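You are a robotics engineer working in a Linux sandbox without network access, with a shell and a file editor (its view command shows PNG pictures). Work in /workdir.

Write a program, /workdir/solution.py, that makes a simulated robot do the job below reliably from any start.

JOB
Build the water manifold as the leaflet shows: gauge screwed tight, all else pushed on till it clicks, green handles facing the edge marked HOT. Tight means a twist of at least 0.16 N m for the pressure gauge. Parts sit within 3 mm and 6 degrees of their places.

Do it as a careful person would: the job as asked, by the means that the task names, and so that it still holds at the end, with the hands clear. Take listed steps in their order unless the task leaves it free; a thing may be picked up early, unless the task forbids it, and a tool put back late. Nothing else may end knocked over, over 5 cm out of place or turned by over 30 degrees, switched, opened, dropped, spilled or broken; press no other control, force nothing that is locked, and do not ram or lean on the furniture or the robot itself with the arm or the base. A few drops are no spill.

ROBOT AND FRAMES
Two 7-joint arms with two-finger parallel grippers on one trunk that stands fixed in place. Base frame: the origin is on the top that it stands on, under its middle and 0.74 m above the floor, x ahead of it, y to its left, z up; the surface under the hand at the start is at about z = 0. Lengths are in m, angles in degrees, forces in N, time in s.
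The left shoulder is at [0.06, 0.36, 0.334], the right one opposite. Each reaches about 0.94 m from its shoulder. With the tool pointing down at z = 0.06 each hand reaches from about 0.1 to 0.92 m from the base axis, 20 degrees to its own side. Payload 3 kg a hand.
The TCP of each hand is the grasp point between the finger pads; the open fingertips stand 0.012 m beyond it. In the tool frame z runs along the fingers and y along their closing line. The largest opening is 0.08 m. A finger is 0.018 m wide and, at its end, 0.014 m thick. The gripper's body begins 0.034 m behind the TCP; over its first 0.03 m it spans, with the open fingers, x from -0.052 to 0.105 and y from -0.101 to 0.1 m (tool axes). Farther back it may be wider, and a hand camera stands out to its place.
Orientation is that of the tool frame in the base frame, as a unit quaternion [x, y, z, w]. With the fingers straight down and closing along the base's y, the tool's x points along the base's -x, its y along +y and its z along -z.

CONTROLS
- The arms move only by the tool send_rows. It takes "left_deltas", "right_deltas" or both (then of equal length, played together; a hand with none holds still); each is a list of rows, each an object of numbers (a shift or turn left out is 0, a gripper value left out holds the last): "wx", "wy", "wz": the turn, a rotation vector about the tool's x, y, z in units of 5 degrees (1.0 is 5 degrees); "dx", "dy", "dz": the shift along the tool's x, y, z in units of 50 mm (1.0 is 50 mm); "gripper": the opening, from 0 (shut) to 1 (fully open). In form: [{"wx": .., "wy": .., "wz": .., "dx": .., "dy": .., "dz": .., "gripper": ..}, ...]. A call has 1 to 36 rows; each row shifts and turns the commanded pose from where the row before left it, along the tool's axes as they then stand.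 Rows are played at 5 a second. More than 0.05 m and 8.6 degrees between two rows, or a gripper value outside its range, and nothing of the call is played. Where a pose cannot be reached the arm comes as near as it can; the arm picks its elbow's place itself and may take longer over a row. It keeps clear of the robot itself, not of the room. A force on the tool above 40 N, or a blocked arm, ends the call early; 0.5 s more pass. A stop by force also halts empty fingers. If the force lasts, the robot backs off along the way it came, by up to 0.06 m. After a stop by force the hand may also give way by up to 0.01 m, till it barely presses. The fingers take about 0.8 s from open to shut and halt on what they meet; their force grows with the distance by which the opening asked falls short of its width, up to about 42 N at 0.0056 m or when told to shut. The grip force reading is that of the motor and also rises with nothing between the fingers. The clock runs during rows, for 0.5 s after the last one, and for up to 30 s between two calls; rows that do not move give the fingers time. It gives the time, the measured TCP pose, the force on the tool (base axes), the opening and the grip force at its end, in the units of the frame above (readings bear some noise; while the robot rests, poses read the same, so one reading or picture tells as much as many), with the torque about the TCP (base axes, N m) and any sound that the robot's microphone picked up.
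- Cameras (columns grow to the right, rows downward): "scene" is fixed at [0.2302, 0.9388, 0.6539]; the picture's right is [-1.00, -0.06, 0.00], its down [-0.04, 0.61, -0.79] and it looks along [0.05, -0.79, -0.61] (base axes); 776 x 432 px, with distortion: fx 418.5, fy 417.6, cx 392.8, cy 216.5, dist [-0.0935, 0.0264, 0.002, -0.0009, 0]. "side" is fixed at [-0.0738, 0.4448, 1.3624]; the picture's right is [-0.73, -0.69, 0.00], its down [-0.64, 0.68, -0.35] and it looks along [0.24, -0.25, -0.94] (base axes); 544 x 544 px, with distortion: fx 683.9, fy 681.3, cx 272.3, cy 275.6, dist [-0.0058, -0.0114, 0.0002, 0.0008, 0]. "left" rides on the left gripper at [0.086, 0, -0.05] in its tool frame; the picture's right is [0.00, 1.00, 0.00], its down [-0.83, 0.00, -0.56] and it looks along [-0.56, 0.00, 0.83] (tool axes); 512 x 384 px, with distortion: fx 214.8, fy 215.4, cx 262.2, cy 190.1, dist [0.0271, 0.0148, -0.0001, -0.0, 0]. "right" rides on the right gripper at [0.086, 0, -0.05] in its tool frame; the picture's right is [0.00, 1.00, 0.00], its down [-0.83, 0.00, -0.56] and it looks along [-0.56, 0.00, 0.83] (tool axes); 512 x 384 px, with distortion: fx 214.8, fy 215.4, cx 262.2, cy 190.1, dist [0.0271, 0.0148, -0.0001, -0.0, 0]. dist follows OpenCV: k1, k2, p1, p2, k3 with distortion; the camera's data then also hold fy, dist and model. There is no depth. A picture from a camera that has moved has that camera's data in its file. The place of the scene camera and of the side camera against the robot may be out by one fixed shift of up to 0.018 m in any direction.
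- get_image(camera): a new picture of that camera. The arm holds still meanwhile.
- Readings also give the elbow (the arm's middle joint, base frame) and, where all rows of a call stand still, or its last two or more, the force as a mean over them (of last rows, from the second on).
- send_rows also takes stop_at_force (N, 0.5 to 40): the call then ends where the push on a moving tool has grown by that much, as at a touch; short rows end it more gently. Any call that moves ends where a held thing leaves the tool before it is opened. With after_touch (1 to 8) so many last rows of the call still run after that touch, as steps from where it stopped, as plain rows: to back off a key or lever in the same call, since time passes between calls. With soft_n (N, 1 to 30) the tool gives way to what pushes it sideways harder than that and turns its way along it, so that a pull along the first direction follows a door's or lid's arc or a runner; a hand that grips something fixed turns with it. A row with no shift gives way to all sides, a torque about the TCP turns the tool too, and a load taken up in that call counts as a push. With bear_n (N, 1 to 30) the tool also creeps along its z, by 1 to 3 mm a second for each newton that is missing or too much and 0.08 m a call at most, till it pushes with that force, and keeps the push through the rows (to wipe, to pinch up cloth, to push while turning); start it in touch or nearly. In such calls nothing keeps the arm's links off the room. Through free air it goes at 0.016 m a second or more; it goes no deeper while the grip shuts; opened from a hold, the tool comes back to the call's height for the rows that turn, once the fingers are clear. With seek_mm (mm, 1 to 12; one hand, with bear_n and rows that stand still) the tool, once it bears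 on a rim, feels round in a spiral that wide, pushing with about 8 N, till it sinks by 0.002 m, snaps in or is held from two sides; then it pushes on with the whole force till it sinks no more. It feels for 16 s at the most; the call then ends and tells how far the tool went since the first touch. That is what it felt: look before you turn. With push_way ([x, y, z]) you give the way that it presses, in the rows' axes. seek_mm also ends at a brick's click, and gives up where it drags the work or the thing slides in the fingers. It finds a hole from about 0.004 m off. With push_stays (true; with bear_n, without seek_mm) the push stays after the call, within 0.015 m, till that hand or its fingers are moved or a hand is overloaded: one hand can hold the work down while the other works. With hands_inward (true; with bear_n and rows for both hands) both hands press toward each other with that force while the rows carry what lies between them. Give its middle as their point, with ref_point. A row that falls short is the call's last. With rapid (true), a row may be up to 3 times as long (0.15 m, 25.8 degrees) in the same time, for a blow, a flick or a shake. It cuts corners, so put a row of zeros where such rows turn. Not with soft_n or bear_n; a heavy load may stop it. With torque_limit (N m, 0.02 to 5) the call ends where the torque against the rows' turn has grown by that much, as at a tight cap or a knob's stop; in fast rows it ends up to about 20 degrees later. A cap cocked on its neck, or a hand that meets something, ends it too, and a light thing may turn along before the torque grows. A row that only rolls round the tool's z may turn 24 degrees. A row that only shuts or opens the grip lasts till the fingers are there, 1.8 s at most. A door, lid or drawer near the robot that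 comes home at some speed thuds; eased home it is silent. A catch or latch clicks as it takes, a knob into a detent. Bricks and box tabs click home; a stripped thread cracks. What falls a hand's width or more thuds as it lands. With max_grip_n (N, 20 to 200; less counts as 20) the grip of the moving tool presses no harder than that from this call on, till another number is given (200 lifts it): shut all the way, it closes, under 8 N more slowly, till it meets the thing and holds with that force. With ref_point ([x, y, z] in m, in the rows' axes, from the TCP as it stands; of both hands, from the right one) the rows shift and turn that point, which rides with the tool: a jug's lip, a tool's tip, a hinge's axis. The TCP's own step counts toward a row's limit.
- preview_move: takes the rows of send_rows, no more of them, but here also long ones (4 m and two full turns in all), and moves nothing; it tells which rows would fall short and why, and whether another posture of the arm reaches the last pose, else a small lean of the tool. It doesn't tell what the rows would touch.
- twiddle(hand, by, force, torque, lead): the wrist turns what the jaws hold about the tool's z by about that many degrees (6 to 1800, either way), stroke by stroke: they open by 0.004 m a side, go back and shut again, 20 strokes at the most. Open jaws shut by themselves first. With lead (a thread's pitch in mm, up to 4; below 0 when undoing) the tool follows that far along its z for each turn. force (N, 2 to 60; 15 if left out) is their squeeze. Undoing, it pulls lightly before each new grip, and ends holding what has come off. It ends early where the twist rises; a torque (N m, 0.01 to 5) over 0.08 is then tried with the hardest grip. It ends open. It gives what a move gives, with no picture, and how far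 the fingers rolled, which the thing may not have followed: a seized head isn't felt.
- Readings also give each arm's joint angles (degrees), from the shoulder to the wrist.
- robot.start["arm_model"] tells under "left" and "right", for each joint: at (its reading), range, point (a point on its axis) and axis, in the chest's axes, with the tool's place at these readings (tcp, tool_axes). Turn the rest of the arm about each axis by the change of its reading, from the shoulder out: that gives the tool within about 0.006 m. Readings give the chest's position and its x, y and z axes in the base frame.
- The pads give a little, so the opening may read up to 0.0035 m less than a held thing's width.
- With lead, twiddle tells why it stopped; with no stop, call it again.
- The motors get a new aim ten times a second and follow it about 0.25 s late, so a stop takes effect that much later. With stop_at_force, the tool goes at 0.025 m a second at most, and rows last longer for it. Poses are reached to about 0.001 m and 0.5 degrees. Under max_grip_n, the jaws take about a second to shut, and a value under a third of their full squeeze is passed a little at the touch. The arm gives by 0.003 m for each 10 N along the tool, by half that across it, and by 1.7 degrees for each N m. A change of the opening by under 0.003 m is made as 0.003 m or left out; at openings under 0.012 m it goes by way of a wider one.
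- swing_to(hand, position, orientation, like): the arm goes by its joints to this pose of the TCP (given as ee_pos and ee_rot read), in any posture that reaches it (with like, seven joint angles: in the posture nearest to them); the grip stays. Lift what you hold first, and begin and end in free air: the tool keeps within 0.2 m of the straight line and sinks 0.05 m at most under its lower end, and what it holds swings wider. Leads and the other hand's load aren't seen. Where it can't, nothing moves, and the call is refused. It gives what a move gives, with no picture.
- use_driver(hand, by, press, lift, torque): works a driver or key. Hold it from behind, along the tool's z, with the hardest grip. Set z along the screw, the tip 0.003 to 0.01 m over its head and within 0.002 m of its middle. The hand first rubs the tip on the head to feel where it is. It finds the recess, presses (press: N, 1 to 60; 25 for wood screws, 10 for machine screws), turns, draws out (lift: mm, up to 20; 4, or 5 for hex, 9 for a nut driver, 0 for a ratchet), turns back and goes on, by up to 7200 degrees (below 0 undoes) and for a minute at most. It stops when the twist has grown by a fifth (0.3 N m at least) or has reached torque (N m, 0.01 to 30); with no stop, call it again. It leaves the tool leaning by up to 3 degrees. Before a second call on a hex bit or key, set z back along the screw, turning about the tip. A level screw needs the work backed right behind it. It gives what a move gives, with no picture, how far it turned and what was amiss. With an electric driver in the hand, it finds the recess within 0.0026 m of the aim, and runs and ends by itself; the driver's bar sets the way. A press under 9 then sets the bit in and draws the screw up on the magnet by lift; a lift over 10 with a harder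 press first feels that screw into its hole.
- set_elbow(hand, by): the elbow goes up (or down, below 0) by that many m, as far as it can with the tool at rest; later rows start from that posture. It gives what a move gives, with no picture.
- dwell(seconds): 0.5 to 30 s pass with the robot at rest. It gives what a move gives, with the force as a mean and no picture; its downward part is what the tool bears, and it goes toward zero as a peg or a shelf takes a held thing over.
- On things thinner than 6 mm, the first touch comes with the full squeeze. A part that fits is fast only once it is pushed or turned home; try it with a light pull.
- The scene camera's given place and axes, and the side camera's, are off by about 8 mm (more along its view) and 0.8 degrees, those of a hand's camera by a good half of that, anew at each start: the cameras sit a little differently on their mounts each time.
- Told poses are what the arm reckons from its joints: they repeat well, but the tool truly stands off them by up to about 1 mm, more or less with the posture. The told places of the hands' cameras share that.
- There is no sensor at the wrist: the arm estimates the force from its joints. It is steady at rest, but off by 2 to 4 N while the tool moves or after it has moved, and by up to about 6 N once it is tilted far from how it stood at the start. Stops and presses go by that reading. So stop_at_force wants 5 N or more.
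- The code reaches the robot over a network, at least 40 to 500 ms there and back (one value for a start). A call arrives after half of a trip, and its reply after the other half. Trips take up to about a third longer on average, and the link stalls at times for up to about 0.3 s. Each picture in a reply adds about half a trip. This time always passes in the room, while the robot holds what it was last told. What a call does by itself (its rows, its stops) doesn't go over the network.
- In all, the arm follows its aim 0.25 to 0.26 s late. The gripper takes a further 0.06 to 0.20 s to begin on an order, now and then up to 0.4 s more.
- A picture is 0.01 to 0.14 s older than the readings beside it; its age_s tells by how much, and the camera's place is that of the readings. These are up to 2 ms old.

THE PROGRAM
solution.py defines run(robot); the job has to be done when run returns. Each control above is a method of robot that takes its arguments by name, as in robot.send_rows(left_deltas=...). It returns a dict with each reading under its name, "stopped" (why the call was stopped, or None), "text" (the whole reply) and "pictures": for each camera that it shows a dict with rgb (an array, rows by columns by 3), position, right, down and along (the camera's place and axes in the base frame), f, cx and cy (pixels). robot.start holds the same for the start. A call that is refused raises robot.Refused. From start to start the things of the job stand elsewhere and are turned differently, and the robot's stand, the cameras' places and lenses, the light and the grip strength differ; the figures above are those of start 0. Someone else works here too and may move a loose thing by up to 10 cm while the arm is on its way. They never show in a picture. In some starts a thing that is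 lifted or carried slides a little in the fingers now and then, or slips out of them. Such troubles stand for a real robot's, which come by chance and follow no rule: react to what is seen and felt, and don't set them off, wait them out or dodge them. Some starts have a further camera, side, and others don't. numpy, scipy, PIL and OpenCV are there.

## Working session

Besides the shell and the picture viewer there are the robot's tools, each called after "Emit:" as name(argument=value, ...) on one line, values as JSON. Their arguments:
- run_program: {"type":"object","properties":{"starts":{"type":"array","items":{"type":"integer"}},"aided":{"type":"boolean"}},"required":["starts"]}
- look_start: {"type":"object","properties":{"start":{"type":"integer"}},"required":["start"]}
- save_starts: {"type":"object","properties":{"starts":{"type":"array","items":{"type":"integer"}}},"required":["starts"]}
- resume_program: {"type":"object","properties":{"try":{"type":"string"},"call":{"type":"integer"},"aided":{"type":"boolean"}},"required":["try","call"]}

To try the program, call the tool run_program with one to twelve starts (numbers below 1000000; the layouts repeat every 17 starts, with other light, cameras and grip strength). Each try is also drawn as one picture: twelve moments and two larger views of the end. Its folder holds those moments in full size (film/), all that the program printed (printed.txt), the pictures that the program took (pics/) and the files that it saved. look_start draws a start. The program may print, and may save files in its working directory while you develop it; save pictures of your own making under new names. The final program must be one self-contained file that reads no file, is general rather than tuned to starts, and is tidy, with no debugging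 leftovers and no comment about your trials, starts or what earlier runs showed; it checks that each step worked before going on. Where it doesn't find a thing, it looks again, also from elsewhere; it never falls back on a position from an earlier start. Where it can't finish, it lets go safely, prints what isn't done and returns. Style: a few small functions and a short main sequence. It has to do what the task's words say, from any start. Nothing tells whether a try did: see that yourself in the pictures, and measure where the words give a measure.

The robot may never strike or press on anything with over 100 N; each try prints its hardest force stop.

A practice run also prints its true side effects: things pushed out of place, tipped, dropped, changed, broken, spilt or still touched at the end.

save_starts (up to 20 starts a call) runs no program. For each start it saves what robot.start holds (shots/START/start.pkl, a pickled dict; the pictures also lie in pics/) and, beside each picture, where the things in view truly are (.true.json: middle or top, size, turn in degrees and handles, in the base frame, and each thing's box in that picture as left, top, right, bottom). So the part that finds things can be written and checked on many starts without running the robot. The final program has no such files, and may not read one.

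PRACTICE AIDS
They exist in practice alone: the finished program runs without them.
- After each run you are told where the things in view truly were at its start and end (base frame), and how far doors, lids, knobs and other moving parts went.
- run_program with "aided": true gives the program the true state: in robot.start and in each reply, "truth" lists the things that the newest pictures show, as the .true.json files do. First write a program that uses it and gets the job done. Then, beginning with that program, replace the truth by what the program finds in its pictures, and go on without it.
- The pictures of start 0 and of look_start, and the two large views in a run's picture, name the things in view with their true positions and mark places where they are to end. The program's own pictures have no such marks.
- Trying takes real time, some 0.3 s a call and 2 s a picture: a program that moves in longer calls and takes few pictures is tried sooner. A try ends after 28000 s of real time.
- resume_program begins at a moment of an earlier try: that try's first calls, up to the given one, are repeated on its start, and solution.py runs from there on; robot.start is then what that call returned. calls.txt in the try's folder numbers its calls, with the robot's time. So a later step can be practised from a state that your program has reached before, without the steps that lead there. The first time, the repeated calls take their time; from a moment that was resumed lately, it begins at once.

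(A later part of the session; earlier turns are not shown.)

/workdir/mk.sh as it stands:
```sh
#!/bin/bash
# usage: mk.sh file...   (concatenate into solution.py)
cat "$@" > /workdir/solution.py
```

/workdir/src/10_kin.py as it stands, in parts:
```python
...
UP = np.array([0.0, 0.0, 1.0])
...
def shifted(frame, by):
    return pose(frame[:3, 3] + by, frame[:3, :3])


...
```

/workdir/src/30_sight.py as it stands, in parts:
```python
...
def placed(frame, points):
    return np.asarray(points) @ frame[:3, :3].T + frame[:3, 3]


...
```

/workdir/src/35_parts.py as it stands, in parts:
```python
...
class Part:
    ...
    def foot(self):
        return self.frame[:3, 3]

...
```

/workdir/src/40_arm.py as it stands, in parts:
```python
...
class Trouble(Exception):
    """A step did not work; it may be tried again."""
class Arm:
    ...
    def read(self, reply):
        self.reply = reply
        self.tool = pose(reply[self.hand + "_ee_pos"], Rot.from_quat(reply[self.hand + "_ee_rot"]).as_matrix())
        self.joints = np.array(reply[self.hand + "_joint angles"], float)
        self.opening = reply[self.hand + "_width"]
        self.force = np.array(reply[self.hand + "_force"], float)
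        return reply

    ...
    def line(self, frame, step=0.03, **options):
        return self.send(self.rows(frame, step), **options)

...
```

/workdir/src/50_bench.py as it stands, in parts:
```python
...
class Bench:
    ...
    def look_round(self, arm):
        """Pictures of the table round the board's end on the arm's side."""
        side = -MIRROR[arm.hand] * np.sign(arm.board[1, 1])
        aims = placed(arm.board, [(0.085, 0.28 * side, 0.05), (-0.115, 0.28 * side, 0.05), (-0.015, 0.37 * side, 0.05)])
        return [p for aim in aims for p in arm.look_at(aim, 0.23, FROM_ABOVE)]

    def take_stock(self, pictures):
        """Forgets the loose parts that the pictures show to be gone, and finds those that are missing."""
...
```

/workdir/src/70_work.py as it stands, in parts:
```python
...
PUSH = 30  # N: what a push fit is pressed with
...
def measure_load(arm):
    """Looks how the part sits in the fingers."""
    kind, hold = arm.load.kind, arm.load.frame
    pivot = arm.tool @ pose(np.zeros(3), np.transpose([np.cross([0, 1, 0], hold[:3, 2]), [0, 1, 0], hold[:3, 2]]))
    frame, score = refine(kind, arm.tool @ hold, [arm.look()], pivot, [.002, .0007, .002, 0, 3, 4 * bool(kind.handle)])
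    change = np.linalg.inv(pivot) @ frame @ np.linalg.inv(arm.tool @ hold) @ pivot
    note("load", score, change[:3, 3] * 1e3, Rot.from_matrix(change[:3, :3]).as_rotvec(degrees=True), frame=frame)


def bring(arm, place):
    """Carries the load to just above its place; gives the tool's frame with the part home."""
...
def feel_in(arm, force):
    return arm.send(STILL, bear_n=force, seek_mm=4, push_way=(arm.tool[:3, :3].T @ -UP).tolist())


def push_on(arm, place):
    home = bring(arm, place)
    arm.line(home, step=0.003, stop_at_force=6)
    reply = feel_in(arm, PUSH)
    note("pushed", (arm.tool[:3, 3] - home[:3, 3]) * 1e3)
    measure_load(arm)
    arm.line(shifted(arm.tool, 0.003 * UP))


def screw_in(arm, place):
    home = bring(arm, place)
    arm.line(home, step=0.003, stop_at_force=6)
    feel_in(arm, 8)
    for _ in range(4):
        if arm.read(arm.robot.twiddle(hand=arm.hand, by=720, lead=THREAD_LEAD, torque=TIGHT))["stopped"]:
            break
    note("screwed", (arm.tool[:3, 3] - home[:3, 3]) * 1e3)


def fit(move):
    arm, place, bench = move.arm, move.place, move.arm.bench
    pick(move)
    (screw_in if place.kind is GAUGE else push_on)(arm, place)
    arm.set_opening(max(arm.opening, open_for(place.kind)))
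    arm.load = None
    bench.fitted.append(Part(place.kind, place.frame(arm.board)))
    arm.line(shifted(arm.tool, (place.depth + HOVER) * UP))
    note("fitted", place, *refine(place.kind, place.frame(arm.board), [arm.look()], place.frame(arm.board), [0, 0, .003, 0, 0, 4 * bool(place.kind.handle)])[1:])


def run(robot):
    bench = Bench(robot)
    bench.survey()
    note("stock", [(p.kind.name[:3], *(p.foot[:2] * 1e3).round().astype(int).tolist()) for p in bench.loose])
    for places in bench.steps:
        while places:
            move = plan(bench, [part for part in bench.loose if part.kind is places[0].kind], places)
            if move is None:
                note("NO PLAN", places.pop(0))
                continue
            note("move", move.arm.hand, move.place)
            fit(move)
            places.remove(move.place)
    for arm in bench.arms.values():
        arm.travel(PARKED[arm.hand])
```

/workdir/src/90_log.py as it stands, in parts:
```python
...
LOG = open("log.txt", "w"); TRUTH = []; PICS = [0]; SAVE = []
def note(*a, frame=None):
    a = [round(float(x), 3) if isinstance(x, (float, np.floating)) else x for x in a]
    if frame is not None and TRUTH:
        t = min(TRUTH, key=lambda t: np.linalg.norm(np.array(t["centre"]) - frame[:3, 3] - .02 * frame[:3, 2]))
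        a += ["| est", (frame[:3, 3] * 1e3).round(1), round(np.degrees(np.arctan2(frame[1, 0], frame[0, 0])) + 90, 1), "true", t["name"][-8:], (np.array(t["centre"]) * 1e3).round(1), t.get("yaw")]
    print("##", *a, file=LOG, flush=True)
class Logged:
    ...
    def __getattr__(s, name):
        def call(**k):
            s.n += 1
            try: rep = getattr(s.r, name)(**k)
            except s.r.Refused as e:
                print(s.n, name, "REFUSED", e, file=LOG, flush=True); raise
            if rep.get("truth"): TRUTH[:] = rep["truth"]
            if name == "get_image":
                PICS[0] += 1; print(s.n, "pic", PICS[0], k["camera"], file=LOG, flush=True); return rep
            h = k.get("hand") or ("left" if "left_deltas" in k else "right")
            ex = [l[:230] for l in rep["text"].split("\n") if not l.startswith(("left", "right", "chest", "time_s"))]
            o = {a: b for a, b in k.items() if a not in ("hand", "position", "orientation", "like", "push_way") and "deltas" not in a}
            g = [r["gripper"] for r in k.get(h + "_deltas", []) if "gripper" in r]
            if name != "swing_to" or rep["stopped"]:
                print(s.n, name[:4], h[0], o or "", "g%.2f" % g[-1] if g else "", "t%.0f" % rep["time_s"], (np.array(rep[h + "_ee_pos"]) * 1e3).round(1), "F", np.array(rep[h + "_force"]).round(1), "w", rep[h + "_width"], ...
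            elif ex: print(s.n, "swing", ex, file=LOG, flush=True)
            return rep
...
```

View /workdir/v/a.png

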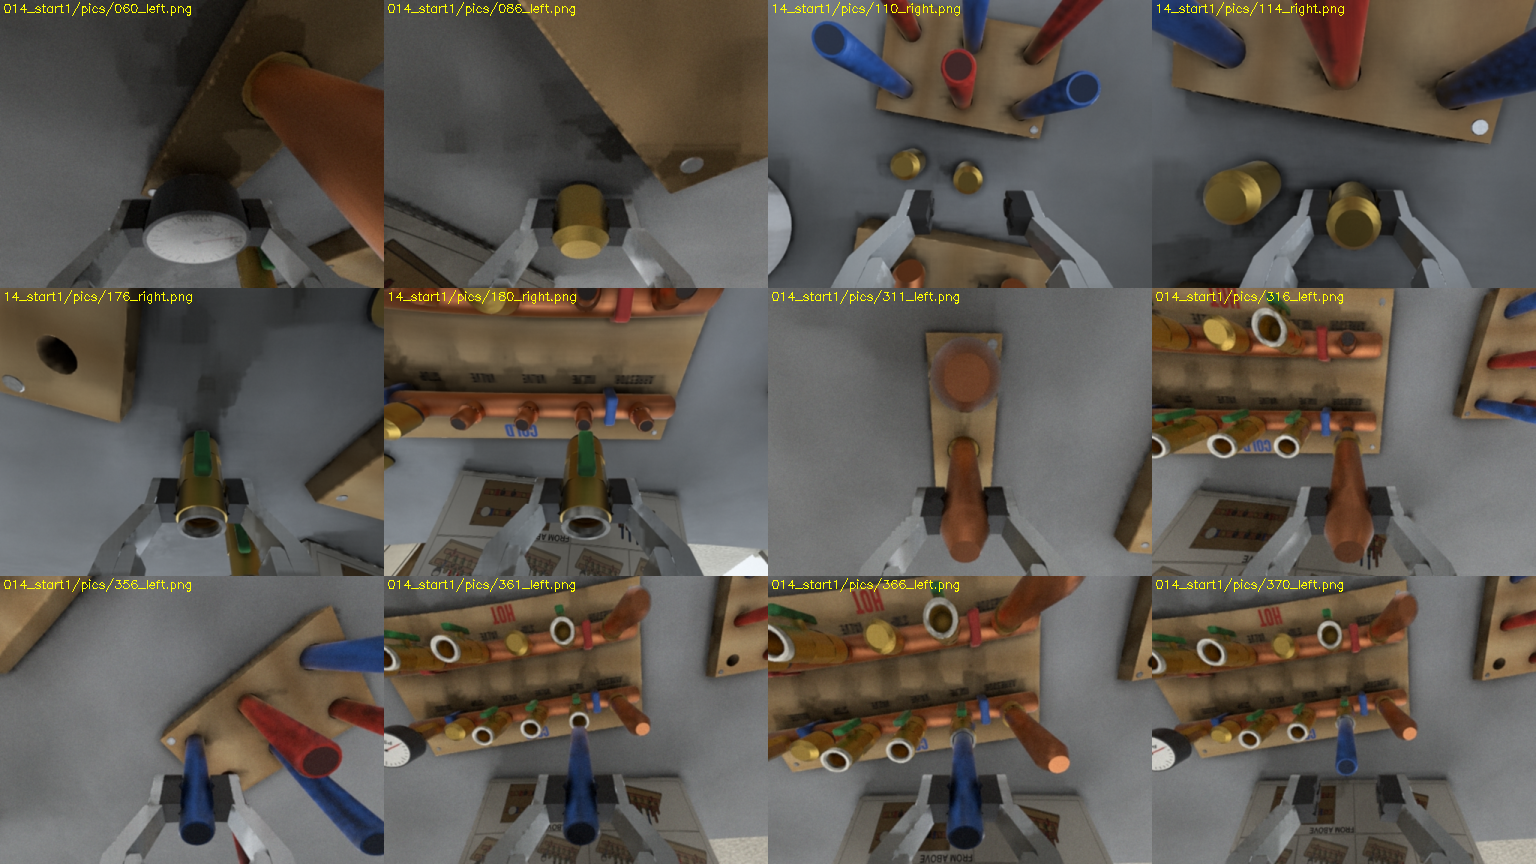

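```bash
cd /workdir; python - <<'EOF'
s=open('src/70_work.py').read()
a=s.index('def push_on');b=s.index('def screw_in')
s=s[:a]+'''def clicked(reply):
    return "snap" in reply["text"] or "click" in reply["text"]


def push_on(arm, place):
    home = bring(arm, place)
    reply = arm.line(shifted(home, (place.depth - 0.009) * UP), step=0.002, stop_at_force=8)
    if arm.tool[2, 3] - home[2, 3] > place.depth - 0.005:
        reply = feel_in(arm, PUSH)
    if not clicked(reply):
        reply = arm.line(shifted(arm.tool, (home[2, 3] - 0.012 - arm.tool[2, 3]) * UP), step=0.002, stop_at_force=PUSH)
    note("pushed", clicked(reply), (arm.tool[:3, 3] - home[:3, 3]) * 1e3)
    arm.line(shifted(arm.tool, 0.003 * UP))


'''+s[b:]
s=s.replace('''            fit(move)
            places.remove(move.place)
''','''            try:
                fit(move)
                places.remove(move.place)
            except Trouble as trouble:
                note("TROUBLE", trouble)
                setbacks += 1
                if setbacks > 4 or move.arm.load:
                    return
                move.arm.line(shifted(move.arm.tool, 0.06 * UP))
                bench.take_stock([p for arm in bench.arms.values() for p in bench.look_round(arm)])
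                note("stock", [(p.kind.name[:3], *(p.foot[:2] * 1e3).round().astype(int).tolist()) for p in bench.loose])
''').replace('''    for places in bench.steps:
        while''','''    setbacks = 0
    for places in bench.steps:
        while''')
s=s.replace('''    change = np.linalg''','''    if arm.opening < kind.body[0]:
        arm.load = None
        raise Trouble("the %s slipped out" % kind.name)
    change = np.linalg''')
s=s.replace('as_rotvec(degrees=True), frame=frame)','as_rotvec(degrees=True), frame=frame, held=(pivot, arm.tool @ hold, kind))')
open('src/70_work.py','w').write(s)
s=open('src/90_log.py').read()
s=s.replace('def note(*a, frame=None):','def note(*a, frame=None, held=None):')
s=s.replace('''    if frame is not None and TRUTH:''','''    if held is not None and TRUTH:
        pivot, fr, kind = held
        mid = placed(fr, [.0055 * bool(kind.handle), 0, kind.length / 2])
        t = min(TRUTH, key=lambda t: np.linalg.norm(np.array(t["centre"]) - mid))
        d = (np.array(t["centre"]) - mid) @ pivot[:3, :3] * 1e3
        if np.linalg.norm(d) < 30: a += ["TRUE", d.round(1), round((t["yaw"] - np.degrees(np.arctan2(fr[1, 0], fr[0, 0])) - 90 + 180) % 360 - 180) if kind.handle else "", t["size"], {k: v for k, v in t.items() if k not in ("name", "centre", "yaw", "size", "box")} or ""]
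    elif frame is not None and TRUTH:''')
s=s.replace('''ex = [l[:230] for l''','''ex = [l.replace("the force on the tool changed by as much as was asked", "FORCE").split("; the commanded")[0][:200] for l''')
open('src/90_log.py','w').write(s)
EOF
./mk.sh src/[0-9]*.py; python -c "import solution"
```

```text
(no output)
```

Emit:
run_program(starts=[2,3,4,6], aided=true)

```text
start 2: the program ran to its end; ended at 873 s after 424 calls; force stops 1, the hardest at 40 N; side effects: none; picture: runs/015_start2/film.png
truly, at the start (base frame, m): copper hammer arrestor middle [0.235, -0.195, 0.053], turned -98.0 degrees; green-handled valve middle [0.088, 0.075, 0.03], turned -95.0 degrees; red pipe stub middle [0.23, 0.58, 0.05], turned -90.0 degrees; brass end stop middle [0.23, 0.439, 0.015], turned -130.0 degrees; green-handled valve middle [0.161, -0.044, 0.03], turned -71.0 degrees; red pipe stub middle [0.285, 0.53, 0.05], turned -90.0 degrees; green-handled valve middle [0.292, -0.049, 0.03], turned -71.0 degrees; red pipe stub middle [0.34, 0.58, 0.05], turned -90.0 degrees; brass end stop middle [0.31, 0.465, 0.015], turned -97.0 degrees; copper hammer arrestor middle [0.3, -0.195, 0.053], turned -98.0 degrees; green-handled valve middle [0.298, -0.12, 0.03], turned -89.0 degrees; blue pipe stub middle [0.23, 0.53, 0.05], turned -90.0 degrees; green-handled valve middle [0.385, -0.059, 0.03], turned -91.0 degrees; blue pipe stub middle [0.285, 0.58, 0.05], turned -90.0 degrees; green-handled valve middle [0.383, -0.114, 0.03], turned -99.0 degrees; blue pipe stub middle [0.34, 0.53, 0.05], turned -90.0 degrees
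truly, at the end (base frame, m): copper hammer arrestor middle [0.267, 0.335, 0.113], turned -98.0 degrees; green-handled valve middle [0.358, 0.28, 0.09], turned -122.0 degrees; red pipe stub middle [0.267, 0.104, 0.15], turned -135.0 degrees; brass end stop middle [0.267, 0.045, 0.075], turned 124.0 degrees; green-handled valve middle [0.262, 0.278, 0.09], turned -102.0 degrees; red pipe stub middle [0.267, 0.162, 0.15], turned -120.0 degrees; green-handled valve middle [0.261, 0.103, 0.09], turned -89.0 degrees; red pipe stub middle [0.267, 0.276, 0.151], turned -120.0 degrees; brass end stop middle [0.267, 0.219, 0.075], turned 8.0 degrees; copper hammer arrestor middle [0.363, 0.335, 0.113], turned -102.0 degrees; green-handled valve middle [0.261, 0.161, 0.09], turned -90.0 degrees; blue pipe stub middle [0.363, 0.16, 0.151], turned -136.0 degrees; green-handled valve middle [0.357, 0.161, 0.09], turned -91.0 degrees; blue pipe stub middle [0.363, 0.219, 0.15], turned -151.0 degrees; green-handled valve middle [0.357, 0.219, 0.09], turned -90.0 degrees; blue pipe stub middle [0.363, 0.277, 0.151], turned -151.0 degrees

start 3: the program ran to its end; ended at 946 s after 424 calls; force stops 0; side effects: none; picture: runs/015_start3/film.png
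truly, at the start (base frame, m): copper hammer arrestor middle [0.235, -0.195, 0.053], turned -98.0 degrees; green-handled valve middle [0.12, -0.017, 0.03], turned -90.0 degrees; red pipe stub middle [0.23, 0.58, 0.05], turned -90.0 degrees; brass end stop middle [0.209, 0.446, 0.015], turned -64.0 degrees; green-handled valve middle [0.222, -0.116, 0.03], turned -102.0 degrees; red pipe stub middle [0.285, 0.53, 0.05], turned -90.0 degrees; green-handled valve middle [0.28, -0.053, 0.03], turned -90.0 degrees; red pipe stub middle [0.34, 0.58, 0.05], turned -90.0 degrees; brass end stop middle [0.299, 0.441, 0.015], turned -99.0 degrees; copper hammer arrestor middle [0.3, -0.195, 0.053], turned -98.0 degrees; green-handled valve middle [0.208, -0.047, 0.03], turned -125.0 degrees; blue pipe stub middle [0.23, 0.53, 0.05], turned -90.0 degrees; green-handled valve middle [0.485, -0.02, 0.03], turned -54.0 degrees; blue pipe stub middle [0.285, 0.58, 0.05], turned -90.0 degrees; green-handled valve middle [0.483, -0.095, 0.03], turned -128.0 degrees; blue pipe stub middle [0.34, 0.53, 0.05], turned -90.0 degrees
truly, at the end (base frame, m): copper hammer arrestor middle [0.267, 0.335, 0.113], turned -98.0 degrees; green-handled valve middle [0.261, 0.277, 0.09], turned -90.0 degrees; red pipe stub middle [0.266, 0.104, 0.15], turned -135.0 degrees; brass end stop middle [0.267, 0.045, 0.075], turned -155.0 degrees; green-handled valve middle [0.261, 0.104, 0.09], turned -94.0 degrees; red pipe stub middle [0.266, 0.162, 0.15], turned -120.0 degrees; green-handled valve middle [0.261, 0.161, 0.09], turned -90.0 degrees; red pipe stub middle [0.267, 0.277, 0.15], turned -121.0 degrees; brass end stop middle [0.267, 0.219, 0.075], turned -9.0 degrees; copper hammer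 arrestor middle [0.363, 0.335, 0.113], turned -99.0 degrees; green-handled valve middle [0.357, 0.219, 0.09], turned -89.0 degrees; blue pipe stub middle [0.362, 0.161, 0.15], turned -136.0 degrees; green-handled valve middle [0.357, 0.161, 0.09], turned -89.0 degrees; blue pipe stub middle [0.363, 0.219, 0.15], turned -151.0 degrees; green-handled valve middle [0.357, 0.277, 0.09], turned -92.0 degrees; blue pipe stub middle [0.363, 0.277, 0.15], turned -151.0 degrees

start 4: the program ran to its end; ended at 351 s after 120 calls; force stops 0; side effects: none; picture: runs/015_start4/film.png
truly, at the start (base frame, m): copper hammer arrestor middle [0.235, -0.195, 0.053], turned -98.0 degrees; green-handled valve middle [0.145, 0.018, 0.03], turned -81.0 degrees; red pipe stub middle [0.23, 0.58, 0.05], turned -90.0 degrees; brass end stop middle [0.23, 0.459, 0.015], turned -110.0 degrees; green-handled valve middle [0.216, -0.117, 0.03], turned -88.0 degrees; red pipe stub middle [0.285, 0.53, 0.05], turned -90.0 degrees; green-handled valve middle [0.239, -0.07, 0.03], turned -103.0 degrees; red pipe stub middle [0.34, 0.58, 0.05], turned -90.0 degrees; brass end stop middle [0.295, 0.431, 0.015], turned -83.0 degrees; copper hammer arrestor middle [0.3, -0.195, 0.053], turned -98.0 degrees; green-handled valve middle [0.31, -0.133, 0.03], turned -86.0 degrees; blue pipe stub middle [0.23, 0.53, 0.05], turned -90.0 degrees; green-handled valve middle [0.403, -0.05, 0.03], turned -77.0 degrees; blue pipe stub middle [0.285, 0.58, 0.05], turned -90.0 degrees; green-handled valve middle [0.303, -0.063, 0.03], turned -68.0 degrees; blue pipe stub middle [0.34, 0.53, 0.05], turned -90.0 degrees
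truly, at the end (base frame, m): copper hammer arrestor middle [0.235, -0.195, 0.053], turned -98.0 degrees; green-handled valve middle [0.145, 0.018, 0.03], turned -81.0 degrees; red pipe stub middle [0.23, 0.58, 0.05], turned -90.0 degrees; brass end stop middle [0.212, 0.472, 0.014], turned -128.0 degrees; green-handled valve middle [0.216, -0.117, 0.03], turned -88.0 degrees; red pipe stub middle [0.285, 0.53, 0.05], turned -90.0 degrees; green-handled valve middle [0.239, -0.07, 0.03], turned -103.0 degrees; red pipe stub middle [0.34, 0.58, 0.05], turned -90.0 degrees; brass end stop middle [0.267, 0.219, 0.075], turned 6.0 degrees; copper hammer arrestor middle [0.3, -0.195, 0.053], turned -98.0 degrees; green-handled valve middle [0.31, -0.133, 0.03], turned -86.0 degrees; blue pipe stub middle [0.23, 0.53, 0.05], turned -90.0 degrees; green-handled valve middle [0.403, -0.05, 0.03], turned -77.0 degrees; blue pipe stub middle [0.285, 0.58, 0.05], turned -90.0 degrees; green-handled valve middle [0.303, -0.063, 0.03], turned -68.0 degrees; blue pipe stub middle [0.34, 0.53, 0.05], turned -90.0 degrees

start 6: the program ran to its end; ended at 648 s after 306 calls; force stops 0; side effects: manifold cold valve1 is still touched; picture: runs/015_start6/film.png
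truly, at the start (base frame, m): copper hammer arrestor middle [0.235, -0.195, 0.053], turned -98.0 degrees; green-handled valve middle [0.099, 0.022, 0.03], turned -129.0 degrees; red pipe stub middle [0.23, 0.58, 0.05], turned -90.0 degrees; brass end stop middle [0.207, 0.459, 0.015], turned -119.0 degrees; green-handled valve middle [0.156, -0.124, 0.03], turned -117.0 degrees; red pipe stub middle [0.285, 0.53, 0.05], turned -90.0 degrees; green-handled valve middle [0.262, -0.048, 0.03], turned -77.0 degrees; red pipe stub middle [0.34, 0.58, 0.05], turned -90.0 degrees; brass end stop middle [0.261, 0.468, 0.015], turned -101.0 degrees; copper hammer arrestor middle [0.3, -0.195, 0.053], turned -98.0 degrees; green-handled valve middle [0.248, -0.135, 0.03], turned -100.0 degrees; blue pipe stub middle [0.23, 0.53, 0.05], turned -90.0 degrees; green-handled valve middle [0.347, -0.063, 0.03], turned -70.0 degrees; blue pipe stub middle [0.285, 0.58, 0.05], turned -90.0 degrees; green-handled valve middle [0.437, -0.086, 0.03], turned -69.0 degrees; blue pipe stub middle [0.34, 0.53, 0.05], turned -90.0 degrees
truly, at the end (base frame, m): copper hammer arrestor middle [0.235, -0.195, 0.053], turned -98.0 degrees; green-handled valve middle [0.262, 0.164, 0.09], turned -121.0 degrees; red pipe stub middle [0.23, 0.58, 0.05], turned -90.0 degrees; brass end stop middle [0.207, 0.459, 0.015], turned -119.0 degrees; green-handled valve middle [0.357, 0.161, 0.091], turned -91.0 degrees; red pipe stub middle [0.285, 0.53, 0.05], turned -90.0 degrees; green-handled valve middle [0.262, 0.278, 0.094], turned -92.0 degrees; red pipe stub middle [0.34, 0.58, 0.05], turned -90.0 degrees; brass end stop middle [0.267, 0.219, 0.075], turned -41.0 degrees; copper hammer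 arrestor middle [0.3, -0.195, 0.053], turned -98.0 degrees; green-handled valve middle [0.269, -0.117, 0.217], turned 75.0 degrees; blue pipe stub middle [0.23, 0.53, 0.05], turned -90.0 degrees; green-handled valve middle [0.357, 0.219, 0.094], turned -89.0 degrees; blue pipe stub middle [0.285, 0.58, 0.05], turned -90.0 degrees; green-handled valve middle [0.358, 0.277, 0.09], turned -90.0 degrees; blue pipe stub middle [0.34, 0.53, 0.05], turned -90.0 degrees
```

```bash
cd /workdir; cat > lg.sh <<'EOF'
#!/bin/bash
# compact log view: lg.sh run [pattern]
grep -v " pic " runs/$1/log.txt | sed -e "s/'the \(left\|right\) tool went since the first touch//" -e 's/stopped in row [0-9]* (\(left\|right\) hand)://' -e "s/'stop_at_force'/saf/" -e 's/  */ /g' | grep -E "${2:-.}" | cut -c1-${3:-200}
EOF
chmod +x lg.sh; ./lg.sh 015_start2 "move|pushed|TROUB|heard|NO PLAN|40|Error" | tail -60; echo; ./lg.sh 015_start4 | tail -22
```

```text
## pushed True [ 1.695 -0.524 -0.894]
360 send l t769 [363.3 160.8 185.3] F [ 1.4 0. -7.7] w 0.0152 36.8 ['stops so far: 1, the hardest at 40 N']
361 send l g0.40 t771 [363.1 160.8 185.3] F [-1.1 -0.1 0.9] w 0.032 0.0 ['stops so far: 1, the hardest at 40 N']
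362 send l t772 [363.1 160.2 237.1] F [-1.7 -0.6 -1.3] w 0.032 0.0 ['stops so far: 1, the hardest at 40 N']
## move left red stub on hot port 2
364 send l g0.40 t776 [363.3 160.1 237.3] F [-1.2 -0.2 -1.3] w 0.032 0.1 ['stops so far: 1, the hardest at 40 N']
365 swing ['stops so far: 1, the hardest at 40 N']
366 swing ['stops so far: 1, the hardest at 40 N']
## hover red stub 0.345 [0.34 0.58 0. ] [0.34 0.579 0. ] | est [340.2 579.2 0. ] 90.0 true ipe stub [340. 580. 50.] -90.0
368 send l t781 [340.6 579. 140.1] F [-1.3 0. 0.6] w 0.032 0.0 ['stops so far: 1, the hardest at 40 N']
369 send l {saf: 12} t784 [340. 579.3 85. ] F [-2.3 -1.3 1.5] w 0.032 0.0 ['stops so far: 1, the hardest at 40 N']
370 send l g0.00 t786 [340.1 579.3 85.1] F [-2.3 -1.2 1.6] w 0.0152 37.2 ['stops so far: 1, the hardest at 40 N']
372 send l {saf: 12} t789 [340. 579.4 139.9] F [-3.1 1.6 -1.5] w 0.0152 36.6 ['stops so far: 1, the hardest at 40 N']
## load 0.409 [ 1.301 -1.581 -0.015] [ 0. -5.425 -0. ] TRUE [-0.2 -0.7 0.2] [0.016, 0.016, 0.1] {'tilt': 1, 'foot_top_z': [0.055, 0.155]}
374 swing ['stops so far: 1, the hardest at 40 N']
376 send l {saf: 12} t794 [267.6 277.7 209.2] F [-0.3 -0.4 2.1] w 0.0152 37.5 ['stops so far: 1, the hardest at 40 N']
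377 send l {saf: 8} t796 [268. 276.6 196.6] F [-1.9 -0.3 2.1] w 0.0152 37.0 ['stops so far: 1, the hardest at 40 N']
378 send l {saf: 30} t800 [269.3 276.1 185.4] F [-1.3 0.9 0.8] w 0.0152 37.2 ['heard: snap', 'stops so far: 1, the hardest at 40 N', ' FORCE']
## pushed True [ 1.7 -0.752 -0.698]
379 send l t801 [267.6 276.4 185.3] F [ 0.7 0.8 -9.5] w 0.0152 37.1 ['stops so far: 1, the hardest at 40 N']
380 send l g0.40 t802 [267.5 276.4 185.2] F [-2.2 0.4 0.1] w 0.032 0.0 ['stops so far: 1, the hardest at 40 N']
381 send l t803 [267.7 276.6 237.8] F [-2. -0.9 -1.6] w 0.032 0.1 ['stops so far: 1, the hardest at 40 N']
## move left red stub on hot port 4
383 send l g0.40 t806 [267.7 276.6 237.5] F [-1.9 -1.1 -1.2] w 0.032 0.1 ['stops so far: 1, the hardest at 40 N']
384 swing ['stops so far: 1, the hardest at 40 N']
385 swing ['stops so far: 1, the hardest at 40 N']
386 swing ['stops so far: 1, the hardest at 40 N']
388 send l t813 [285.3 529.1 140. ] F [-0.9 -1.2 0.4] w 0.032 0.2 ['stops so far: 1, the hardest at 40 N']
389 send l {saf: 12} t816 [285.4 528.5 84.8] F [-0.6 0.5 1.2] w 0.032 0.1 ['stops so far: 1, the hardest at 40 N']
390 send l g0.00 t817 [285.4 528.7 84.8] F [-1. 0.9 1.4] w 0.0152 37.2 ['stops so far: 1, the hardest at 40 N']
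392 send l {saf: 12} t821 [284.7 529.2 139.9] F [-3.3 0.5 -1.6] w 0.0152 36.4 ['stops so far: 1, the hardest at 40 N']
394 swing ['stops so far: 1, the hardest at 40 N']
395 swing ['stops so far: 1, the hardest at 40 N']
397 send l {saf: 12} t828 [267.4 161.2 208.3] F [-2.6 0. 1.7] w 0.0152 37.2 ['stops so far: 1, the hardest at 40 N']
398 send l {saf: 8} t830 [267.7 162.3 196.8] F [-1.7 -0.3 0.3] w 0.0152 37.0 ['stops so far: 1, the hardest at 40 N']
399 send l {saf: 30} t833 [268.9 161.3 185. ] F [-0.1 -1.3 1.3] w 0.0152 37.2 ['heard: snap', 'stops so far: 1, the hardest at 40 N', ' FORCE']
## pushed True [ 1.402 -0.535 -0.79 ]
400 send l t834 [267.7 162.1 185. ] F [ 0.8 -1.8 -10.7] w 0.0152 36.7 ['stops so far: 1, the hardest at 40 N']
401 send l g0.40 t835 [267.6 162.1 184.9] F [-1.7 -0.5 -0.3] w 0.032 0.0 ['stops so far: 1, the hardest at 40 N']
402 send l t836 [267.8 162.8 237.1] F [ 0. -0.9 -2.8] w 0.032 0.0 ['stops so far: 1, the hardest at 40 N']
## fitted red stub on hot port 4 0.402
## move left red stub on hot port 5
404 send l g0.40 t838 [267.8 162.5 236.9] F [ 0. -0.9 -2.9] w 0.032 0.1 ['stops so far: 1, the hardest at 40 N']
405 swing ['stops so far: 1, the hardest at 40 N']
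406 swing ['stops so far: 1, the hardest at 40 N']
408 send l t844 [230.8 578.6 140.1] F [-2.1 -1. 1.3] w 0.032 0.1 ['stops so far: 1, the hardest at 40 N']
409 send l {saf: 12} t846 [229.3 579.6 84.8] F [-1.4 0.3 0.1] w 0.032 0.1 ['stops so far: 1, the hardest at 40 N']
410 send l g0.00 t848 [229.4 579.2 84.9] F [-1.3 0.7 0. ] w 0.0152 36.9 ['stops so far: 1, the hardest at 40 N']
## load 0.402 [ 2.081 -1.054 0.028] [ 0. -7.207 0. ] TRUE [0.3 0.6 0. ] [0.016, 0.016, 0.1] {'tilt': 0, 'foot_top_z': [0.0, 0.1]}
412 send l {saf: 12} t852 [229.7 579.2 139.6] F [-0.6 -0.5 -1.2] w 0.0152 37.6 ['stops so far: 1, the hardest at 40 N']
414 swing ['stops so far: 1, the hardest at 40 N']
415 swing ['stops so far: 1, the hardest at 40 N']
417 send l {saf: 12} t860 [266.8 102.8 209.1] F [-2.1 -0.9 1. ] w 0.0152 36.8 ['stops so far: 1, the hardest at 40 N']
418 send l {saf: 8} t863 [266.5 104.7 195.8] F [-1.6 -1.6 1.4] w 0.0152 37.3 ['stops so far: 1, the hardest at 40 N']
419 send l {saf: 30} t866 [267.4 103.3 184.8] F [ 0.4 -1.1 2.6] w 0.0152 37.0 ['heard: snap', 'stops so far: 1, the hardest at 40 N', ' FORCE']
## pushed True [ 0.903 -0.111 -1.1 ]
420 send l t867 [266.2 104.5 184.8] F [ 1. -3. -7.2] w 0.0152 36.5 ['stops so far: 1, the hardest at 40 N']
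421 send l g0.40 t868 [266. 104.6 184.7] F [-0.7 0.1 1.6] w 0.032 0.0 ['stops so far: 1, the hardest at 40 N']
422 send l t869 [266.6 104.3 236.6] F [-2.5 0.8 0. ] w 0.032 0.0 ['stops so far: 1, the hardest at 40 N']
424 swing ['stops so far: 1, the hardest at 40 N']

## load 0.219 [-0.757 1.251 0.211] [ 0. -4.226 0. ] TRUE [0.9 0.1 0. ] [0.027, 0.027, 0.03] {'tilt': 0, 'foot_top_z': [0.0, 0.03]}
98 send r {saf: 12} t308 [295.2 432.7 90. ] F [ 0.9 -1.3 -0.5] w 0.0264 40.9 
## load 0.244 [-0.013 1.994 -1.379] [ 0. -9.473 0. ] TRUE [ 0.8 -0.4 0.7] [0.027, 0.027, 0.03] {'tilt': 0, 'foot_top_z': [0.07, 0.1]}
## load 0.298 [ 0.114 -0.544 -1.218] [ 0. -4.723 -0. ] TRUE [ 0.8 -0.5 0.2] [0.027, 0.027, 0.03] {'tilt': 0, 'foot_top_z': [0.109, 0.139]}
105 send r {saf: 12} t321 [266.5 219.2 103.7] F [ 1.3 -0.7 -0.2] w 0.0264 40.4 
106 send r {saf: 8} t323 [265.7 218.7 96.8] F [ 1.6 -1.1 -1.9] w 0.0264 41.4 [' FORCE']
107 send r {'bear_n': 30, 'seek_mm': 4} t331 [265.5 218.9 81. ] F [-0.7 -0.8 1.8] w 0.0264 40.7 [: [-0.0003, -0.0003, -0.0011]', 'heard: snap', ' it sank and bears again, or is held from two sides']
## pushed True [-0.92 -0.804 0.3 ]
108 send r t332 [265.5 218.9 81. ] F [ 1.7 2.9 -6. ] w 0.0264 40.6 
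109 send r g0.52 t334 [265.5 218.8 80.9] F [1.4 0.1 1.2] w 0.0422 0.1 
110 send r t335 [265.7 218.8 132.9] F [ 1.1 -0.1 0.6] w 0.0422 0.1 
## fitted end stop on hot port 3 0.374
## move right end stop on hot port 6
112 send r g0.52 t337 [265.8 219. 132.7] F [ 1.2 -0.1 0.6] w 0.0422 0.0 
## hover end stop 0.533 [0.23 0.459 0. ] [0.23 0.46 0. ] | est [229.6 459.8 0. ] 90.0 true end stop [230. 459. 15.] -110.0
116 send r t342 [229.6 460.1 90.3] F [ 1.9 -2.4 0.7] w 0.0422 0.0 
117 send r {saf: 12} t346 [229.3 459.3 19.8] F [ 0.6 -1.7 1.7] w 0.0422 0.2 
118 send r g0.00 t348 [229.5 459.3 19.9] F [ 0.9 -2.1 1.6] w 0.026 41.1 
## load 0.469 [0.424 0.445 1.233] [ 0. -7.948 0. ] TRUE [0.8 0. 0. ] [0.027, 0.027, 0.03] {'tilt': 0, 'foot_top_z': [0.0, 0.03]}
120 send r {saf: 12} t351 [230. 459.7 67.8] F [ 1.7 -1.8 0.1] w 0.0 27.9 [' the held thing left the tool']
## TROUBLE the right hand met something
cpu 39
```

```bash
cd /workdir; ./lg.sh 015_start6 "^## (move|load|pushed|hover|TROUB|NO)|heard|Error" 170 | tail -64
```

```text
## hover end stop 0.372 [0.409 0.445 0. ] [0.409 0.446 0. ] | est [408.9 445.8 0. ] 90.0 true ipe stub [340. 530. 50.] -90.0
## load 0.261 [-0.075 -0.387 -2.046] [-0. -6.429 0. ]
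## load 0.295 [ 0.278 -0.844 -1.557] [-0. -7.439 0. ]
## load 0.323 [-0.844 -1.056 0.285] [ 0. -3.876 0. ]
80 send l {saf: 30} t273 [362. 101.6 80.2] F [-3. 0.5 1.6] w 0.026 39.0 ['heard: snap', ' FORCE']
## pushed True [-0.343 -0.843 -0. ]
## move right end stop on hot port 3
## hover end stop 0.517 [0.26 0.468 0. ] [0.26 0.469 0. ] | est [259.8 468.6 0. ] 90.0 true end stop [261. 468. 15.] -101.0
## load 0.348 [ 0.583 -0.721 0.621] [-0. -6.833 -0. ] TRUE [ 1.2 -0.2 0. ] [0.027, 0.027, 0.03] {'tilt': 0, 'foot_top_z': [0.0, 0.03]}
## load 0.416 [ 0.781 -0.493 -0.185] [ 0. -6.686 -0. ] TRUE [ 1.5 -0.1 -0. ] [0.027, 0.027, 0.03] {'tilt': 0, 'foot_top_z': [0.07, 0.1]}
## load 0.217 [ 0.552 -0.285 0.264] [ 0. -3.892 0. ] TRUE [ 1.4 -0.4 -0.7] [0.027, 0.027, 0.03] {'tilt': 0, 'foot_top_z': [0.109, 0.139]}
103 send r {saf: 30} t314 [266.2 218.8 79.7] F [-0.4 -1.8 0.2] w 0.026 39.5 ['heard: snap', ' FORCE']
## pushed True [-0.226 -0.046 0.199]
## NO PLAN end stop on hot port 6
## move right valve on cold port 2
## hover valve 0.334 [ 0.441 -0.084 0. ] [ 0.441 -0.084 0. ] | est [440.7 -84.3 0. ] -68.9 true ed valve [437. -86. 30.] -69.0
## load 0.397 [ 1.333 0.314 -1.315] [-0. 2.401 -0.116] TRUE [ 0.5 0.3 -0. ] 0 [0.027, 0.038, 0.06] {'tilt': 0, 'foot_top_z': [0.0, 0.06]}
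## load 0.383 [ 1.261 0.453 -1.466] [ 0. 1.79 -0.293] TRUE [1. 0.1 0.1] 0 [0.027, 0.038, 0.06] {'tilt': 0, 'foot_top_z': [0.07, 0.13]}
## load 0.364 [ 0.758 0.384 -1.107] [-0. 1.035 -0.065] TRUE [ 1.1 0.7 -0.4] 0 [0.027, 0.038, 0.06] {'tilt': 0, 'foot_top_z': [0.109, 0.169]}
122 send r {saf: 30} t345 [362.8 277.6 108.5] F [-4.5 -8.3 25.6] w 0.0256 39.0 ['heard: snap']
## pushed True [ 0.621 0.634 -0.099]
## move right valve on cold port 3
## hover valve 0.345 [ 0.352 -0.06 0. ] [ 0.352 -0.061 0. ] | est [351.9 -61. 0. ] -70.0 true ed valve [347. -63. 30.] -70.0
## load 0.412 [ 1.184 0.8 -1.424] [-0. 2.286 0.974] TRUE [ 0.8 0. -0. ] 0 [0.027, 0.038, 0.06] {'tilt': 1, 'foot_top_z': [0.0, 0.06]}
## load 0.412 [ 1.35 0.636 -1.351] [-0. 1.651 0.977] TRUE [ 0.1 -0. 0.1] 0 [0.027, 0.038, 0.06] {'tilt': 1, 'foot_top_z': [0.07, 0.13]}
## load 0.368 [ 1.614 0.027 -1.32 ] [0. 2.743 0.531] TRUE [ 0.7 -0.7 0.6] 0 [0.027, 0.038, 0.06] {'tilt': 1, 'foot_top_z': [0.109, 0.169]}
## pushed False [1.095 0.377 3.2 ]
## move left valve on cold port 4
## hover valve 0.349 [ 0.161 -0.126 0. ] [ 0.16 -0.126 0. ] | est [ 160.4 -126. 0. ] 243.7 true ed valve [ 156. -124. 30.] -117.0
## load 0.384 [ 0.348 -0.14 -3.204] [ 0. 4.989 -1.336] TRUE [ 0.7 -0.5 -0. ] -1 [0.027, 0.038, 0.06] {'tilt': 0, 'foot_top_z': [0.0, 0.06]}
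## load 0.369 [ 0.964 -0.104 -1.703] [ 0. -0.077 -0.886] TRUE [ 0.8 -0.6 0. ] -1 [0.027, 0.038, 0.06] {'tilt': 0, 'foot_top_z': [0.07, 0.13]}
## load 0.384 [ 1.905 -1.001 -2.514] [-0. -0.362 -1.217] TRUE [ 1.1 -0.2 0.2] -1 [0.027, 0.038, 0.06] {'tilt': 0, 'foot_top_z': [0.109, 0.169]}
163 send l {saf: 30} t415 [363.6 160.4 107.6] F [0.2 2. 3.5] w 0.0256 39.4 ['heard: snap', ' FORCE']
## pushed True [ 0.937 -0.143 -0.6 ]
## move right valve on hot port 2
## hover valve 0.353 [ 0.267 -0.046 0. ] [ 0.266 -0.047 0. ] | est [266. -46.6 0. ] -75.0 true ed valve [262. -48. 30.] -77.0
## load 0.356 [ 1.053 0.542 -1.571] [-0. -0.467 -1.78 ] TRUE [0.8 0.3 0. ] -1 [0.027, 0.038, 0.06] {'tilt': 0, 'foot_top_z': [0.0, 0.06]}
## load 0.406 [ 1.1 0.724 -1.312] [-0. -1.046 -1.302] TRUE [ 1.8 0.4 -0. ] -1 [0.027, 0.038, 0.06] {'tilt': 0, 'foot_top_z': [0.07, 0.13]}
## load 0.372 [ 1.521 0.334 -1.959] [ 0. -0.704 -0.961] TRUE [1.6 0.5 0.1] -1 [0.027, 0.038, 0.06] {'tilt': 0, 'foot_top_z': [0.109, 0.169]}
## pushed False [0.03 0.692 3.799]
## move right valve on hot port 4
## hover valve 0.348 [0.103 0.019 0. ] [0.102 0.019 0. ] | est [102. 18.8 0. ] -39.5 true ed valve [99. 22. 30.] -129.0
## TROUBLE the right hand met something
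## move right valve on hot port 4
## hover valve 0.352 [0.102 0.019 0. ] [0.102 0.019 0. ] | est [102.1 18.5 0. ] -47.5 true ed valve [98. 22. 30.] -127.0
## TROUBLE the right hand met something
## move right valve on hot port 4
## hover valve 0.341 [0.102 0.019 0. ] [0.102 0.019 0. ] | est [101.8 18.7 0. ] -56.8 true ed valve [98. 23. 30.] -125.0
## TROUBLE the right hand met something
## move right valve on hot port 4
## hover valve 0.345 [0.102 0.019 0. ] [0.102 0.019 0. ] | est [102. 19.2 0. ] -59.3 true ed valve [98. 22. 30.] -120.0
## TROUBLE the right hand met something
## move right valve on hot port 4
## hover valve 0.357 [0.102 0.019 0. ] [0.102 0.02 0. ] | est [102. 20.2 0. ] -74.9 true ed valve [98. 23. 30.] -114.0
## load 0.07 [ 1.815 -0.347 0.213] [-0. 2.339 -7.499] TRUE [-0. 2.6 0. ] -30 [0.027, 0.038, 0.06] {'tilt': 1, 'foot_top_z': [0.0, 0.061]}
## load 0.328 [-0.688 0.255 -2.55 ] [ 0. -1.893 -6.634] TRUE [0.9 2.1 0.2] -30 [0.027, 0.038, 0.06] {'tilt': 1, 'foot_top_z': [0.069, 0.131]}
## load 0.406 [-2.042 -0.032 -0.939] [ -0. -2.139 -12.181] TRUE [0. 2.3 0.3] -30 [0.027, 0.038, 0.06] {'tilt': 1, 'foot_top_z': [0.109, 0.17]}
285 send r {saf: 30} t614 [267.6 161. 105.3] F [-1.8 -6.3 26.6] w 0.026 38.9 ['heard: snap']
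## pushed True [ 1.5 0.316 -2.801]
## move left valve on hot port 5
## hover valve 0.366 [ 0.253 -0.135 0. ] [ 0.253 -0.135 0. ] | est [ 253.3 -135.3 0. ] 259.3 true ed valve [ 248. -135. 30.] -100.0
## load 0.349 [ 0.449 -0.262 -0.703] [-0. 0.363 0.246] TRUE [ 0.6 -0.9 0. ] 1 [0.027, 0.038, 0.06] {'tilt': 0, 'foot_top_z': [0.0, 0.06]}
## load 0.356 [ 0.558 -0.587 -0.477] [-0. -0.263 -1.152] TRUE [ 0.6 -0.1 0.3] 1 [0.027, 0.038, 0.06] {'tilt': 0, 'foot_top_z': [0.07, 0.13]}
## TROUBLE it found no way there; nothing moved
```

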